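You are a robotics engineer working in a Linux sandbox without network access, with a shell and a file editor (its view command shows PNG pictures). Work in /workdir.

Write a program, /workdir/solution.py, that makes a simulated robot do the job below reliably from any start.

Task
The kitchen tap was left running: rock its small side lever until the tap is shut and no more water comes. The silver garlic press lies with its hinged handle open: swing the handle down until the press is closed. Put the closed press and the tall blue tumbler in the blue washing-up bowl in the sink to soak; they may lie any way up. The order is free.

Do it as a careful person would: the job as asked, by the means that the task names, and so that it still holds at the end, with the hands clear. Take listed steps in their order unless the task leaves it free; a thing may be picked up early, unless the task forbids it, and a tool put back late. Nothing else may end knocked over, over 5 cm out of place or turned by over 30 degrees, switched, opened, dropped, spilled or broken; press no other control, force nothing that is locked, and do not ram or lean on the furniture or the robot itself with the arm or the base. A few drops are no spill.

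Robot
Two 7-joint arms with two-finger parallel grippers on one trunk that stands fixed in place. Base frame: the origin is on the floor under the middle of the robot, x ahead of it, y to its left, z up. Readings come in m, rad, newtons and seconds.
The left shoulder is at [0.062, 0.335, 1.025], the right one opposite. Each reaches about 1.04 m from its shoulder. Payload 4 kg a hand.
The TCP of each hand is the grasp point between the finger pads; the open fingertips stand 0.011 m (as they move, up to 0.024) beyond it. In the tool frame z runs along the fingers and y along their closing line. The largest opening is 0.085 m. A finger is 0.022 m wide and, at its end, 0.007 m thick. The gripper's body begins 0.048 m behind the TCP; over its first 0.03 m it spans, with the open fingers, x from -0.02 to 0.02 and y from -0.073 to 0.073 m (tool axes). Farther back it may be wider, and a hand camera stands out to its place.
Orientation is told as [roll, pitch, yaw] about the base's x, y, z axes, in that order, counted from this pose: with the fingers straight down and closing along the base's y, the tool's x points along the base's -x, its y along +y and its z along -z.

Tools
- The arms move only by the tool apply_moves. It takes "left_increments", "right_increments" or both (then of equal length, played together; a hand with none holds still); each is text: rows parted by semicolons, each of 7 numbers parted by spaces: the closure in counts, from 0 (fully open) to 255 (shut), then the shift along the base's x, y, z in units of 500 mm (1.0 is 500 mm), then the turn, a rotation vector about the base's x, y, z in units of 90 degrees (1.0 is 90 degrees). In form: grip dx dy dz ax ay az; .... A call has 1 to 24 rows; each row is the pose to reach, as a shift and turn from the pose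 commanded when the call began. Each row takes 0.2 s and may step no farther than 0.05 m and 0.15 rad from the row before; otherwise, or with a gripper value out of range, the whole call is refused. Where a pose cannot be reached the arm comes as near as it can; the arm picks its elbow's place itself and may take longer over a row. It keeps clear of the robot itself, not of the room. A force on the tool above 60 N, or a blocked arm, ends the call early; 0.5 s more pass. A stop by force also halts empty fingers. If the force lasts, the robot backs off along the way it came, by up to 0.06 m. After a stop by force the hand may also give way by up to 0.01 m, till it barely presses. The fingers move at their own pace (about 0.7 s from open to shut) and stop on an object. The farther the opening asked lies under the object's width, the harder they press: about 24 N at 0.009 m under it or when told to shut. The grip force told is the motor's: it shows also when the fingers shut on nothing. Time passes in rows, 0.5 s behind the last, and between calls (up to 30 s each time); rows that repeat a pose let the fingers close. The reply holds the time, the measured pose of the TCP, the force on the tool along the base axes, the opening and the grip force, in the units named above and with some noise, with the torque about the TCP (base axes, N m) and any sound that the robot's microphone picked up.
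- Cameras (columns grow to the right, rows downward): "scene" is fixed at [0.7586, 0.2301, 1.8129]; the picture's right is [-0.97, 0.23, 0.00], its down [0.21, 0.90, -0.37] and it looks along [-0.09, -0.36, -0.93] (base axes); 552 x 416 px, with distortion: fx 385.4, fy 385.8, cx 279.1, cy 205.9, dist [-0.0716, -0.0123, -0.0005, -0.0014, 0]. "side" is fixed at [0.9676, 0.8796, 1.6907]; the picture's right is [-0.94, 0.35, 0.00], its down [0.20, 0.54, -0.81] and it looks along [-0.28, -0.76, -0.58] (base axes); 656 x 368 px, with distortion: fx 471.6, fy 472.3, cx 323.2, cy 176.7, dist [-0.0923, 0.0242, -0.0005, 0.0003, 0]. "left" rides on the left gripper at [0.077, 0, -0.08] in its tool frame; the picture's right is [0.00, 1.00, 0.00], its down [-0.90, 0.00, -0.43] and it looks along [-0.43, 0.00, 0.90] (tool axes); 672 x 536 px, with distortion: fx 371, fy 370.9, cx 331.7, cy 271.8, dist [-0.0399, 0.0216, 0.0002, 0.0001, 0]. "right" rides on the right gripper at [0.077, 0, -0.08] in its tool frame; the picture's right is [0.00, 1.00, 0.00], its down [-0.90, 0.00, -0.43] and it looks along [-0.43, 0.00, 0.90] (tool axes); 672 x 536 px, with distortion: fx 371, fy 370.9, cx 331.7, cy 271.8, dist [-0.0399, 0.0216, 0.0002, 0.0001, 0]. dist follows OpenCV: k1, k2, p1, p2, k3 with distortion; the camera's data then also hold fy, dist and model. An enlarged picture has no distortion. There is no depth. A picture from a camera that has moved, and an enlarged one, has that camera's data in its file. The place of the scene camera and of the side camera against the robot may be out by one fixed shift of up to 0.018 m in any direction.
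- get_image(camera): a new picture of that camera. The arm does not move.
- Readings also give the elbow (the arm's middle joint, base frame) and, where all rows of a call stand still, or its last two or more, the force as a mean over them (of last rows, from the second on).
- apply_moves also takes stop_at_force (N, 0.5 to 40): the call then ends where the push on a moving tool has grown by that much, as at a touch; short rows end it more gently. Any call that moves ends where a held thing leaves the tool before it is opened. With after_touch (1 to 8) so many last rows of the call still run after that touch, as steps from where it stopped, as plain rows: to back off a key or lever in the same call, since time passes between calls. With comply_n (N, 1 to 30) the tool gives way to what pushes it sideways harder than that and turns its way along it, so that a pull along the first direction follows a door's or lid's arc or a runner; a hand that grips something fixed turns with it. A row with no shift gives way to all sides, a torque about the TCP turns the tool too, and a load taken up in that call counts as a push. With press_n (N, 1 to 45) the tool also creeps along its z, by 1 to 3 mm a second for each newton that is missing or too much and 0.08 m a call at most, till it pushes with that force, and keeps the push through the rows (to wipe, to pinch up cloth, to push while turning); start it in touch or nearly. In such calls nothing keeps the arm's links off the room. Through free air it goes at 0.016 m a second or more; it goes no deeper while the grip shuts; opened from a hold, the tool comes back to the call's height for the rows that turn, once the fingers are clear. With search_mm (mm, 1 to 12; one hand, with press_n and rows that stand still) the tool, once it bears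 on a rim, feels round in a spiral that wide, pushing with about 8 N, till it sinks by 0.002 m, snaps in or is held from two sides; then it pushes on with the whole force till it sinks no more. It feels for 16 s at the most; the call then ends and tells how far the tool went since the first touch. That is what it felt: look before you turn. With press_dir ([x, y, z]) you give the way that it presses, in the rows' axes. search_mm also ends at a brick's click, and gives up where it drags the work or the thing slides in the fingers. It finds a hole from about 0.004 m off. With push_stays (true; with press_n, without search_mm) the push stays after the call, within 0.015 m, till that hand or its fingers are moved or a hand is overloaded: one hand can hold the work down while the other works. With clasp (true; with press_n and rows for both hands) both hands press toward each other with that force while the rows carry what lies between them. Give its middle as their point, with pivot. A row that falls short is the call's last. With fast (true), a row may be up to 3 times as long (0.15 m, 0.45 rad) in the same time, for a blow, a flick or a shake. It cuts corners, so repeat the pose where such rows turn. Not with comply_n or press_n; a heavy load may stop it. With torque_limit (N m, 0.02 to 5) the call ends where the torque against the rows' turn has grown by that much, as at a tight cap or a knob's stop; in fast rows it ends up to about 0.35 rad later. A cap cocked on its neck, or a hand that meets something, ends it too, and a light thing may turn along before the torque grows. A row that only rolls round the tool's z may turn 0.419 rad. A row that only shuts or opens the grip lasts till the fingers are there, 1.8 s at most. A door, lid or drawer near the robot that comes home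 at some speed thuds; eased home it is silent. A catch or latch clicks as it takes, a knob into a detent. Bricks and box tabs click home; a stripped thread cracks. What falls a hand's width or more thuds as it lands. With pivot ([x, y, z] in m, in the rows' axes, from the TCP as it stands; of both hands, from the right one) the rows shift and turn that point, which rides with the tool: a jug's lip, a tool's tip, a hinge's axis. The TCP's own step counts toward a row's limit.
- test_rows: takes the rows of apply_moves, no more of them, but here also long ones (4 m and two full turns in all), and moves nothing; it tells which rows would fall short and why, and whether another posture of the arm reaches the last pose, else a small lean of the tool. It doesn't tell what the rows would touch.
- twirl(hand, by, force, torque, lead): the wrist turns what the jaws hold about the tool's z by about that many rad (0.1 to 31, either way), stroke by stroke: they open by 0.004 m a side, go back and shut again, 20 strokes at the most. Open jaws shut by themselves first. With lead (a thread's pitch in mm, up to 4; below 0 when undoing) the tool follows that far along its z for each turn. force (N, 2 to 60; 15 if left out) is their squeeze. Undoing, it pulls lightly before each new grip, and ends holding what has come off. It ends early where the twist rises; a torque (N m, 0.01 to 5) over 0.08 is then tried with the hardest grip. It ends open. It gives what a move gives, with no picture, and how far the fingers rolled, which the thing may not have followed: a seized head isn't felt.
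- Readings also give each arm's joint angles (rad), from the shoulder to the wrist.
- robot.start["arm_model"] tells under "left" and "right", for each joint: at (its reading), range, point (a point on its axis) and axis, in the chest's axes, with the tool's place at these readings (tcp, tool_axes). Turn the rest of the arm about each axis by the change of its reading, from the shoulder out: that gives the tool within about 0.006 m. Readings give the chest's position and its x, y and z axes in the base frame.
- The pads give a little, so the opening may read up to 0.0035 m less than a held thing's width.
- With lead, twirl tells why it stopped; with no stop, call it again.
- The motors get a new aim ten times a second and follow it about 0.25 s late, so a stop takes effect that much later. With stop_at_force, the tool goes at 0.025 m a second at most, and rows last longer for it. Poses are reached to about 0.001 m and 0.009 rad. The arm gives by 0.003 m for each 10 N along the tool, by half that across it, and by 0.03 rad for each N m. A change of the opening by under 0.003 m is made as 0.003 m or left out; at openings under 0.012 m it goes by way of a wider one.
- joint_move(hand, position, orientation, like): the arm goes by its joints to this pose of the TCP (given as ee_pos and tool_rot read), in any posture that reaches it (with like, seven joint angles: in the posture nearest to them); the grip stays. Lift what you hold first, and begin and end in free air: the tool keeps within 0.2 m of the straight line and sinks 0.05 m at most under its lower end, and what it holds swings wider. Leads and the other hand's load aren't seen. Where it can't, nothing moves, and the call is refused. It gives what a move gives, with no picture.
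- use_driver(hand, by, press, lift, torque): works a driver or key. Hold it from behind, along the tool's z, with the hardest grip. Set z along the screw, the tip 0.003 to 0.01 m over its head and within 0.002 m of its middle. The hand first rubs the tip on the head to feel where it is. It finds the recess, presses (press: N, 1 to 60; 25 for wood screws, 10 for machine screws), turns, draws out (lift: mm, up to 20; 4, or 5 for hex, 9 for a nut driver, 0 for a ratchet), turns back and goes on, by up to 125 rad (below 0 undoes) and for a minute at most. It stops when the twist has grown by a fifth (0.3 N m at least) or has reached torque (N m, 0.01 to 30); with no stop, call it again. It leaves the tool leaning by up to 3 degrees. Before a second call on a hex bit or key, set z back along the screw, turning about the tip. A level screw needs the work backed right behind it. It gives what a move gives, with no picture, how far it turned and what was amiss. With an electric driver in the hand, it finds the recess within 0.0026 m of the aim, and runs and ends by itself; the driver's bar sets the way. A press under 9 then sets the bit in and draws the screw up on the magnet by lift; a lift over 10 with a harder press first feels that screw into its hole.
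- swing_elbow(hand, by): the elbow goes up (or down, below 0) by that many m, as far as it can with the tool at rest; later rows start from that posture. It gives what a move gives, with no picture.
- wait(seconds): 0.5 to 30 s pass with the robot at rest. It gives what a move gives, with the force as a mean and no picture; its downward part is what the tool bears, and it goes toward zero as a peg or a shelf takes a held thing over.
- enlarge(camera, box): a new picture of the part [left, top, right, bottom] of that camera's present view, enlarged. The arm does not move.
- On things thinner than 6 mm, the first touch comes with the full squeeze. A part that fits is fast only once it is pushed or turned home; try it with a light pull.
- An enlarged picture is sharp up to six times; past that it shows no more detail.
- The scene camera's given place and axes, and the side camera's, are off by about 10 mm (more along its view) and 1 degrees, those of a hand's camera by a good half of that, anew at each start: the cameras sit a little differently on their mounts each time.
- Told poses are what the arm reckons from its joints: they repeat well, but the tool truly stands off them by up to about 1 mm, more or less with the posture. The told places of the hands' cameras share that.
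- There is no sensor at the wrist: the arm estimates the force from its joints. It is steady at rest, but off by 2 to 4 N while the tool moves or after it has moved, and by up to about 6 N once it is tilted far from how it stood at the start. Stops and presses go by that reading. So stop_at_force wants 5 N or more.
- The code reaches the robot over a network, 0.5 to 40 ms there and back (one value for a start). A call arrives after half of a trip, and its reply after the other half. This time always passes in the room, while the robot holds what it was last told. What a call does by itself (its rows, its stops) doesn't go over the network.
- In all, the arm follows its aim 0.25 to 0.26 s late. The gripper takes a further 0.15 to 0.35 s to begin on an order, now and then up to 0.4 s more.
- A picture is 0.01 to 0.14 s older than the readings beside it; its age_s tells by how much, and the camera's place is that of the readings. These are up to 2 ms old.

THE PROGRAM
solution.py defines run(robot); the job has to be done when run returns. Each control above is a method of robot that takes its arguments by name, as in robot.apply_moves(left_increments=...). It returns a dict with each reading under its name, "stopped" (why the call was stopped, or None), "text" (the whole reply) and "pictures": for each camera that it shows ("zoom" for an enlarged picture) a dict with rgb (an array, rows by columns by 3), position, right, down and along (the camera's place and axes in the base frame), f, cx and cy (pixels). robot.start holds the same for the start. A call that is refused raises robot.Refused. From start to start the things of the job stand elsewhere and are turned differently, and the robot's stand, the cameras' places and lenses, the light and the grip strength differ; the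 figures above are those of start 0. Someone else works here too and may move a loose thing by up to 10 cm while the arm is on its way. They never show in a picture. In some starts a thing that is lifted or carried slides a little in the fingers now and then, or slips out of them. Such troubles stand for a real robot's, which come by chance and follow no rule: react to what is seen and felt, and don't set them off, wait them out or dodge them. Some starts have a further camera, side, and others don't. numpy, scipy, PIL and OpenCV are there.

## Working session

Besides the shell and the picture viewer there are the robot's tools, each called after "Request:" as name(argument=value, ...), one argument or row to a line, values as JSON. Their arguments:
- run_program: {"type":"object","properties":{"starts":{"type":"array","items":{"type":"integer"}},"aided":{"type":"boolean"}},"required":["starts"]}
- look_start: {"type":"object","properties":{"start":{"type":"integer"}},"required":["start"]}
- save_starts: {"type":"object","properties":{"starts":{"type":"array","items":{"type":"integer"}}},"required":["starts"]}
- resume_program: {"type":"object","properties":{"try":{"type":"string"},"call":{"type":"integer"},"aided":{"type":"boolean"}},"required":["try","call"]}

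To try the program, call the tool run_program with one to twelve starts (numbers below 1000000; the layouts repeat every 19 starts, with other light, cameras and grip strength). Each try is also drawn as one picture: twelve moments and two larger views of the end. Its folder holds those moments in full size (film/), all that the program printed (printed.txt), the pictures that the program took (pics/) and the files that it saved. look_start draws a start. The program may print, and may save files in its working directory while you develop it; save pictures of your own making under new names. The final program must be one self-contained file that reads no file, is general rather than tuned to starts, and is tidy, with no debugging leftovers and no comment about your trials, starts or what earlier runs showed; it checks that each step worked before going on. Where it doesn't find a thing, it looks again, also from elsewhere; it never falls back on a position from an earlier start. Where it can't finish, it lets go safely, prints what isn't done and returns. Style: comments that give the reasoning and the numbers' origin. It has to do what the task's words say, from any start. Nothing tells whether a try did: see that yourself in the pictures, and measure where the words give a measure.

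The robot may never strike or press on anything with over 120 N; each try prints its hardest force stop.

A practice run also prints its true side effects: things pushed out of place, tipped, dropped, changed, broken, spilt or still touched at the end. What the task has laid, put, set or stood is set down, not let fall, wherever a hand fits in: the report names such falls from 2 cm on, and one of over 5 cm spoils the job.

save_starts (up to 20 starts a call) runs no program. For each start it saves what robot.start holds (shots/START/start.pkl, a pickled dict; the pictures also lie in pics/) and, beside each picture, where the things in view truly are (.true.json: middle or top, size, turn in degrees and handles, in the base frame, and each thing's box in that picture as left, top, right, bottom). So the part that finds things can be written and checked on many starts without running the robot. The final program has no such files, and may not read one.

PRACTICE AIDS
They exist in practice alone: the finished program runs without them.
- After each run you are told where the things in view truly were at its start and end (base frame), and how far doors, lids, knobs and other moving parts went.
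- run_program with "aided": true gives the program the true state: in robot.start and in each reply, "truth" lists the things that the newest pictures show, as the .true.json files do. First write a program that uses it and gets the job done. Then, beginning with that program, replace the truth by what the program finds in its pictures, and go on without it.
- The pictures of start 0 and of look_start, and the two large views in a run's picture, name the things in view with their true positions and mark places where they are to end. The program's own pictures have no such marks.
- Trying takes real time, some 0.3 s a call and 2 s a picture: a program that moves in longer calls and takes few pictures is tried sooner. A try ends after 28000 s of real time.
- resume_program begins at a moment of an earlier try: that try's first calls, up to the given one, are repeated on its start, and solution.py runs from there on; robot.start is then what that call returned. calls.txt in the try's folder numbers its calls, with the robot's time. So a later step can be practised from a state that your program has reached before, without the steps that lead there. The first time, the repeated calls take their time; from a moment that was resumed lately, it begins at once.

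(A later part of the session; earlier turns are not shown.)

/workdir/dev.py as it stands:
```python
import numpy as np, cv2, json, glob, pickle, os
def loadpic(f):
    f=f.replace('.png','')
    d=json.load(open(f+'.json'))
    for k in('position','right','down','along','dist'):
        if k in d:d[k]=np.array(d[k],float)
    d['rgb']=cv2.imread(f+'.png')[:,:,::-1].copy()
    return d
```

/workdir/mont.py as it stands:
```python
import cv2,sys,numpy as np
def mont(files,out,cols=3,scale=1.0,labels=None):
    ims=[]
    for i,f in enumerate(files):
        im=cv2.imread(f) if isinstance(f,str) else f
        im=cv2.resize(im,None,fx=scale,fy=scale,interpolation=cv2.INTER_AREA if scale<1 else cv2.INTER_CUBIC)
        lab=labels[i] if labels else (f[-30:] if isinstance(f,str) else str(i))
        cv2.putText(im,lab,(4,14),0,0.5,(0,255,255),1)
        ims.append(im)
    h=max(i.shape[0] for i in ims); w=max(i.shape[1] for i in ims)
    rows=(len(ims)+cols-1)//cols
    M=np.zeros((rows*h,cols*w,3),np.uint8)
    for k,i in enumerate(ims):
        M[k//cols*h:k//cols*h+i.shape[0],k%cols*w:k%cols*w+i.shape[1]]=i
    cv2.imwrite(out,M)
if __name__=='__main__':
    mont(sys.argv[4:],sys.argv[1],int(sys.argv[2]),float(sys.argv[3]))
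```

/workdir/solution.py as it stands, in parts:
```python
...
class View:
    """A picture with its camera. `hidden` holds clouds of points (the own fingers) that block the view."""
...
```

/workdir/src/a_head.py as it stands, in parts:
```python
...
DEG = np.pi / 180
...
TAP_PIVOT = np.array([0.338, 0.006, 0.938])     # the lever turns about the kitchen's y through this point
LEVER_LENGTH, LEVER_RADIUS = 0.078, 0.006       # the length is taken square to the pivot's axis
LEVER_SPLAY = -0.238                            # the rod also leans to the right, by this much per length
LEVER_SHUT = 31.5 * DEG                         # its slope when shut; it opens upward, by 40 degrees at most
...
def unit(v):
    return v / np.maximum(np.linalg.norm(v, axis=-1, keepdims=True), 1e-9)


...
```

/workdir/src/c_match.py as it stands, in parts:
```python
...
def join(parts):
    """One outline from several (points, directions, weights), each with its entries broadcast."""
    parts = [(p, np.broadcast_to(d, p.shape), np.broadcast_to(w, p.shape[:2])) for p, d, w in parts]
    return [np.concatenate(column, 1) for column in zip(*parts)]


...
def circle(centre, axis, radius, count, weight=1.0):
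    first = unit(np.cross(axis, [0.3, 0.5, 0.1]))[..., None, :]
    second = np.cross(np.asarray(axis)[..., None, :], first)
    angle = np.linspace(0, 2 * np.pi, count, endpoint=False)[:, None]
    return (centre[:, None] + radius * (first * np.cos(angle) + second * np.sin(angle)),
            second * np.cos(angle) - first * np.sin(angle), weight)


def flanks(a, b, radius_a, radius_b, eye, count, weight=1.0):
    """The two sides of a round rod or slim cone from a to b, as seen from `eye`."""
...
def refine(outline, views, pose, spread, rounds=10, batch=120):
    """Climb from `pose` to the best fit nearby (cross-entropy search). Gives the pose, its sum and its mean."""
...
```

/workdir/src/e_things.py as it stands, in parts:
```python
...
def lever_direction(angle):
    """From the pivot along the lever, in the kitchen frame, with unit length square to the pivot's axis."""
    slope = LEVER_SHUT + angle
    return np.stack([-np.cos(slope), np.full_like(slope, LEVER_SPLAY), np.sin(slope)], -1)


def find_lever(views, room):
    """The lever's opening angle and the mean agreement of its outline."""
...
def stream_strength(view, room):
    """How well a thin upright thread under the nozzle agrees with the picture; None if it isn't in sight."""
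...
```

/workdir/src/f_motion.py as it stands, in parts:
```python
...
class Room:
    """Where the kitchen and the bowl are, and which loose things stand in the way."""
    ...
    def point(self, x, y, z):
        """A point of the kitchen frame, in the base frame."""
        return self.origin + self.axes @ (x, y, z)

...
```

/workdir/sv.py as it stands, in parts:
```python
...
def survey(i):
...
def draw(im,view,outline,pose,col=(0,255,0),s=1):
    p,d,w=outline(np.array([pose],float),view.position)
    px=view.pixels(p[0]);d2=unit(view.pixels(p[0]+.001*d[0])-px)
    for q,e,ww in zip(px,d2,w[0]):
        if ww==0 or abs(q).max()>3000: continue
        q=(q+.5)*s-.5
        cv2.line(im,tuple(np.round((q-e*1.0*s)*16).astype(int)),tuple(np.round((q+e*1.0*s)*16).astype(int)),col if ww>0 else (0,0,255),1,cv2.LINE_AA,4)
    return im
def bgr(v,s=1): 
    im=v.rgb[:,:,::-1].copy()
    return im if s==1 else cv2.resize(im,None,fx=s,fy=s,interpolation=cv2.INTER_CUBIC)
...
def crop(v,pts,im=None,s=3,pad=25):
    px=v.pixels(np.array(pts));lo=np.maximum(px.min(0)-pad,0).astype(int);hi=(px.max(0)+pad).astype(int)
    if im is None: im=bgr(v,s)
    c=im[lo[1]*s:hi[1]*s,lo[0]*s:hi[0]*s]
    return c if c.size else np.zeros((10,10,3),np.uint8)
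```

View /workdir/view/s.png

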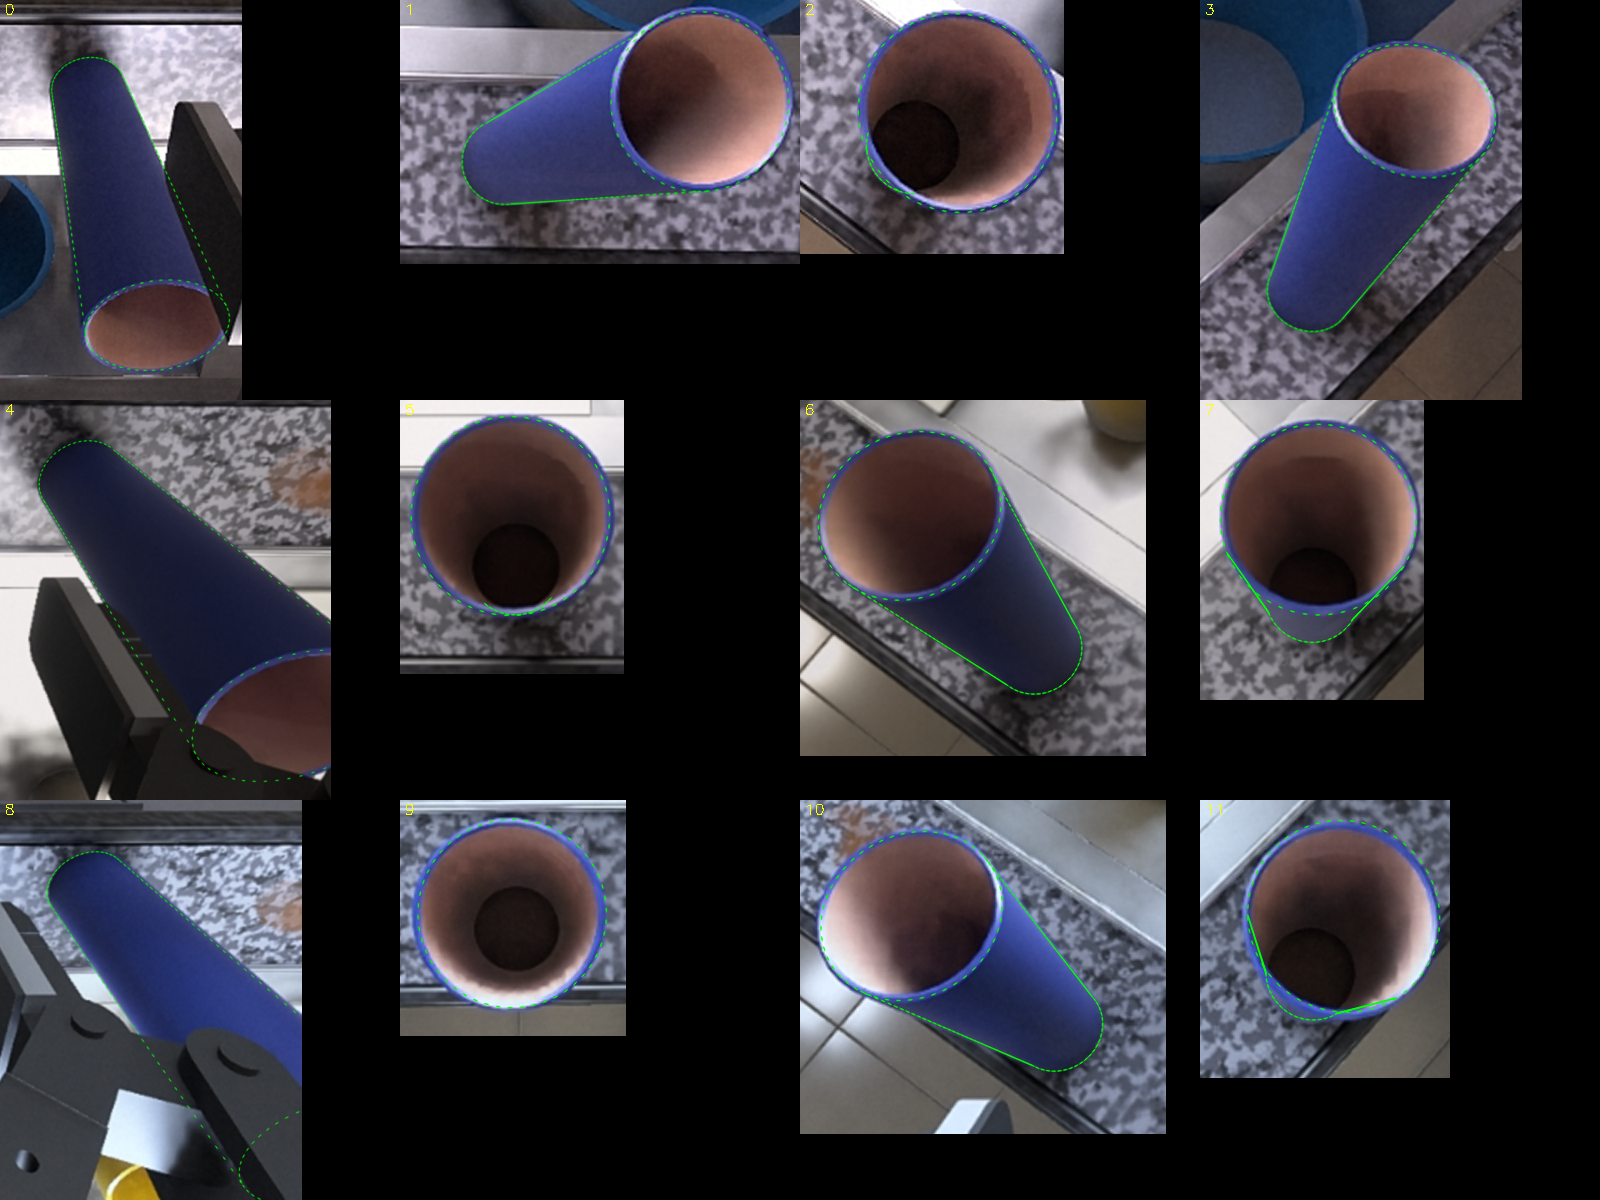

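```bash
cd /workdir && cat > t5.py <<'EOF'
from sv import *
ims=[];res=[]
for i in range(13):
    V,T,K,rough=survey(i)
    K2=refine(sink_outline,V['right'],K,(.003,.003,.005))[0];room=Room(K2)
    def outline(poses,eye):
        tip=room.origin+poses[:,:3]@room.axes.T; base=room.origin+poses[:,3:6]@room.axes.T
        return join(flanks(base,tip,poses[:,6:7],poses[:,7:8],eye,12)+[circle(tip,unit(tip-base),poses[:,7:8,None],24)])
    d=LEVER_LENGTH*lever_direction(np.array(14*DEG))
    p0=np.r_[TAP_PIVOT+d,TAP_PIVOT+.25*d,.005,.0055]
    best=max((refine(outline,V['right'][3:],p0+np.r_[dx,dy,0,dx,dy,0,0,0],[.001,.001,.001,.001,.001,0,.0005,.0005],rounds=25) for dx in(-.002,0,.002) for dy in (-.002,0,.002)),key=lambda f:f[1])
    print(i,np.round(best[0]*1000,1),'%.2f'%best[2]);res.append(best[0])
    if i in(0,4,5):
        for v in V['right'][3:]:
            piv=room.point(*TAP_PIVOT)
            ims.append(crop(v,[piv,piv+(-.06,-.02,.055)],draw(bgr(v,5),v,outline,best[0],s=5),pad=20,s=5))
print(np.median(res,0)*1000,p0*1000)
mont(ims,'view/s.png',3)
EOF
python t5.py
```

```text
0 [285.  -12.6 992.7 316.2 -10.2 951.9   7.4   7.9] 1.08
1 [280.6 -13.4 997.1 326.1  -3.4 951.9   3.8   7.7] 0.93
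2 [281.6 -12.8 997.5 326.6  -2.9 951.9   3.6   7.5] 0.92
3 [284.2 -13.4 991.1 328.8   6.  951.9   6.5   8.1] 0.93
4 [283.6 -13.4 993.6 324.1  -3.7 951.9   5.    7.8] 0.90
5 [283.2 -12.7 991.6 322.1  -4.8 951.9   5.7   7.5] 0.85
6 [282.8 -13.9 995.  327.3  -3.  951.9   2.7   7.9] 0.90
7 [279.8 -14.6 995.6 325.9  -3.7 951.9   3.    7.9] 0.93
8 [287.8 -13.2 985.3 324.1   3.3 951.9   7.7   8.2] 0.89
9 [285.3 -12.6 988.6 324.2  -3.3 951.9   4.    7.9] 0.93
10 [285.3 -12.1 989.8 309.   -6.4 951.9   7.5   7.8] 1.11
11 [284.7 -13.4 992.  327.1  -3.8 951.9   3.6   7.9] 0.90
12 [284.6 -13.  989.3 325.4   3.4 951.9   7.4   8.1] 0.97
[284.2219 -13.1722 991.9829 325.3585  -3.447  951.9084   5.0284   7.8759] [283.3291 -12.564  993.6335 324.3323   1.359  951.9084   5.       5.5   ]
```

View /workdir/view/s.png

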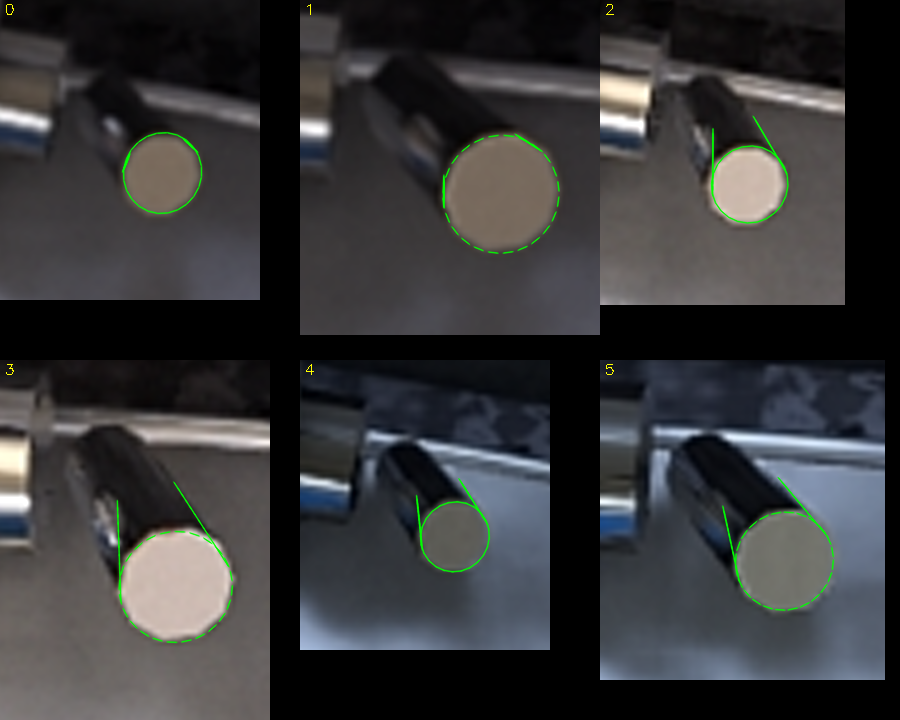

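```bash
cd /workdir && sed -i 's/LEVER_LENGTH, LEVER_RADIUS = 0.078, 0.006 /LEVER_LENGTH, LEVER_RADIUS = 0.078, 0.008 /; s/LEVER_SPLAY = -0.238 /LEVER_SPLAY = -0.245 /' src/a_head.py && cat > t5.py <<'EOF'
from sv import *
for i in range(13):
    V,T,K,rough=survey(i)
    K2=refine(sink_outline,V['right'],K,(.003,.003,.005))[0];room=Room(K2)
    a=find_lever(V['right'][3:],room);a1=find_lever(V['right'][4:],room)
    print(i,'lever %.1f %.1f %.2f | %.1f %.1f %.2f'%(a[0]/DEG,a[1]*1000,a[2],a1[0]/DEG,a1[1]*1000,a1[2]))
m=np.load('fix0_right.npy')[:6];room=Room(np.array([.637,-.098,0]))
for f in sorted(glob.glob('runs/005_start0/pics/0[0-3]*_right.png')):
    v=View(loadpic(f),m);a=find_lever([v],room);print(f[-13:],'%.1f %.1f %.2f'%(a[0]/DEG,a[1]*1000,a[2]),stream_strength(v,room))
EOF
python t5.py; grep -v "^ *#" m1.py | head -5; cat runs/005_start0/solution.py | tail -75
```

```text
0 lever 14.5 0.5 0.82 | 15.0 0.5 0.90
1 lever 13.5 0.0 0.87 | 13.5 0.0 0.91
2 lever 14.0 0.5 0.83 | 14.0 0.0 0.85
3 lever 13.5 0.0 0.91 | 13.5 0.0 0.96
4 lever 14.0 -0.5 0.79 | 14.5 -0.5 0.85
5 lever 13.0 0.5 0.77 | 13.0 0.5 0.85
6 lever 14.0 -0.5 0.83 | 14.0 -0.5 0.87
7 lever 12.5 -1.0 0.80 | 12.0 -1.5 0.85
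8 lever 13.0 0.0 0.82 | 13.0 0.0 0.85
9 lever 13.5 0.5 0.90 | 13.5 0.5 0.96
10 lever 13.5 0.5 0.80 | 13.5 0.5 0.79
11 lever 14.0 0.0 0.86 | 14.0 0.0 0.91
12 lever 13.5 0.5 0.96 | 13.5 0.5 1.00
000_right.png -5.0 -8.0 0.00 None
007_right.png 29.0 -6.5 0.23 None
009_right.png 35.0 0.0 0.28 None
014_right.png -5.0 -8.0 0.00 None
017_right.png -5.0 -8.0 0.00 None
019_right.png -5.0 -8.0 0.00 None
021_right.png -5.0 -8.0 0.00 None
024_right.png 7.0 7.0 0.45 None
027_right.png -5.0 -8.0 0.00 None
030_right.png -5.0 -8.0 0.00 None
032_right.png -5.0 -8.0 0.00 None
035_right.png -5.0 -8.0 0.00 None
038_right.png -5.0 -8.0 0.00 None
def run(robot):
    print(robot.start.keys())
    robot.start.setdefault('arm_model',None)
    R=Arm(robot,'right');R.grip=100
    g=R.p.copy()
            if n<=24 or r['stopped']:break
        print('line',s.name,p,'->',s.p,s.q,'F',s.f,'w',s.w,r['stopped'],r['t'])
        return r
    def look(s):
        return s.r.get_image(camera=s.name)
def path(s,poses,grip=None,**kw):
    if grip is not None:s.grip=grip
    rows=';'.join('%d %.5f %.5f %.5f %.5f %.5f %.5f'%(s.grip,*((p-s.p)/.5),*(vrot(R@s.R.T)/(np.pi/2))) for p,R in poses)
    r=s.upd(s.r.apply_moves(**{s.name+'_increments':rows},**kw))
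    print('path',s.name,poses[-1][0],'->',s.p,s.q,'F',s.f,'w',s.w,r['stopped'],r['t'])
    return r
Arm.path=path
def T(r,n):
    for t in r['truth']:
        if t['name']==n:return t
D=np.radians
def run(robot):
    L=Arm(robot,'left');R=Arm(robot,'right')
    tap=T(robot.start,'kitchen tap');piv=np.array(tap['pivot'])
    R.jump([.45,-.25,1.25],tool(0,D(25)))
    Rt=tool(D(5),D(48))
    R.line([.75,piv[1]-.016,1.16],Rt,grip=255)
    def at(a):
        a=D(58.5-a);d=np.array([-np.sin(a),0,np.cos(a)]);n=np.array([np.cos(a),0,np.sin(a)])
        return piv+.06*d+[0,-.015,0]+.006*n+.011*Rt[:,0]-.024*Rt[:,2]
    R.line(at(26)-.05*Rt[:,2]);R.line(at(26),step=.015);R.look()
    r=R.path([(at(a),Rt) for a in np.arange(24,-14,-2)],stop_at_force=10)
    print(T(R.look(),'kitchen tap'),at(0))
    R.line(at(26),step=.015);R.line([.75,piv[1]-.016,1.16],Rt,grip=0)
    h=T(robot.start,'garlic press handle');b=T(robot.start,'garlic press')
    H=np.array(h['pivot']);y=D(b['yaw']);u=np.array([np.sin(y),-np.cos(y),0]);w=np.cross(UP,u)
    print(H,u)
    c=H+.085*u
    R.line([.55,-.25,1.2],tool(0,D(25)));R.look()
    R.line([.46,-.2,1.1],tool(D(-43),D(55)));R.look()
    R.line([.48,-.2,1.02],tool(D(-43),D(65)));R.look()
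    R.line([.55,-.25,1.15],tool(D(-43),D(25)));R.look()
    hd=np.arctan2(u[1],u[0]);Rv=tool(hd,0)
    def at(a):
        a=D(a);d=np.cos(a)*u+np.sin(a)*UP;n=-np.sin(a)*u+np.cos(a)*UP
        return H+.125*d+.013*n-.011*u*min(1,a/.1)+.024*UP
    R.line(at(72)+.06*UP,Rv,grip=255);R.look()
    R.line(at(72))
    for a0 in (72,52,32):
        R.path([(at(a),Rv) for a in np.arange(a0-2,a0-21,-2)]);r=R.look();print(T(r,'garlic press handle'),T(r,'garlic press'))
    R.line(R.p-.04*UP,step=.003,stop_at_force=8);r=R.look();print(T(r,'garlic press handle'),T(r,'garlic press'))
    R.line(R.p+.1*UP)
    R.line([.55,-.25,1.12],tool(D(-43),D(25)),grip=0);R.look()
    R.line([.48,-.2,1.02],tool(D(-43),D(65)));R.look()
    R.line([.55,-.25,1.12],tool(D(-43),D(25)),grip=0)
    Rg=tool(hd,D(25));g=H+.065*u;g[2]=.903+.003+.024*np.cos(D(25))+.011*np.sin(D(25))
    R.line(g+.1*UP,Rg,grip=100);R.look()
    R.line(g,step=.02);R.look()
    R.line(g,grip=255,hold=3);R.look()
    R.line(g+.05*UP,step=.015);r=R.look();print(T(r,'garlic press handle'),T(r,'garlic press'))
    B=np.array(T(robot.start,'washing-up bowl')['centre'])
    Rp=tool(D(25),D(25));v=np.array([np.cos(D(25)),np.sin(D(25)),0]);s=np.cross(UP,v)
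    P=B-.019*v-.025*s;P[2]=g[2]+.05
    R.line([.65,-.15,P[2]],Rp);R.line(P);R.look();robot.get_image(camera='side')
    P[2]=.79;R.line(P,step=.02);R.look()
    P[2]=.74;R.line(P,step=.003,stop_at_force=6);r=R.look();print(T(r,'garlic press handle'),T(r,'garlic press'));robot.get_image(camera='side')
    R.line(R.p,grip=120,hold=3)
    R.line(R.p+.2*UP);r=R.look();print(T(r,'garlic press handle'),T(r,'garlic press'))
    R.line([.45,-.25,1.2],tool(0,D(25)))
    L.jump([.45,.25,1.25],tool(0,D(25)))
    t=np.array(T(robot.start,'tall tumbler')['centre']);t[2]=1.075
    Rg=tool(D(-15),D(35))
    L.line(t-.1*Rg[:,2],Rg);L.look();L.line(t,step=.015);L.look();L.line(t,grip=255,hold=3);L.look()
    L.line(t+.03*UP,step=.01)
    P=B+.055*s;P[2]=t[2]+.03
    L.line(P,step=.03);L.look();robot.get_image(camera='side')
    P[2]=.93;L.line(P,step=.02)
    P[2]=.89;L.line(P,step=.003,stop_at_force=6);print(T(L.look(),'tall tumbler'))
    L.line(L.p,grip=0,hold=3);L.line(L.p-.12*Rg[:,2],step=.02);print(T(L.look(),'tall tumbler'))
    L.line([.45,.25,1.25]);robot.get_image(camera='side');robot.get_image(camera='scene')
```

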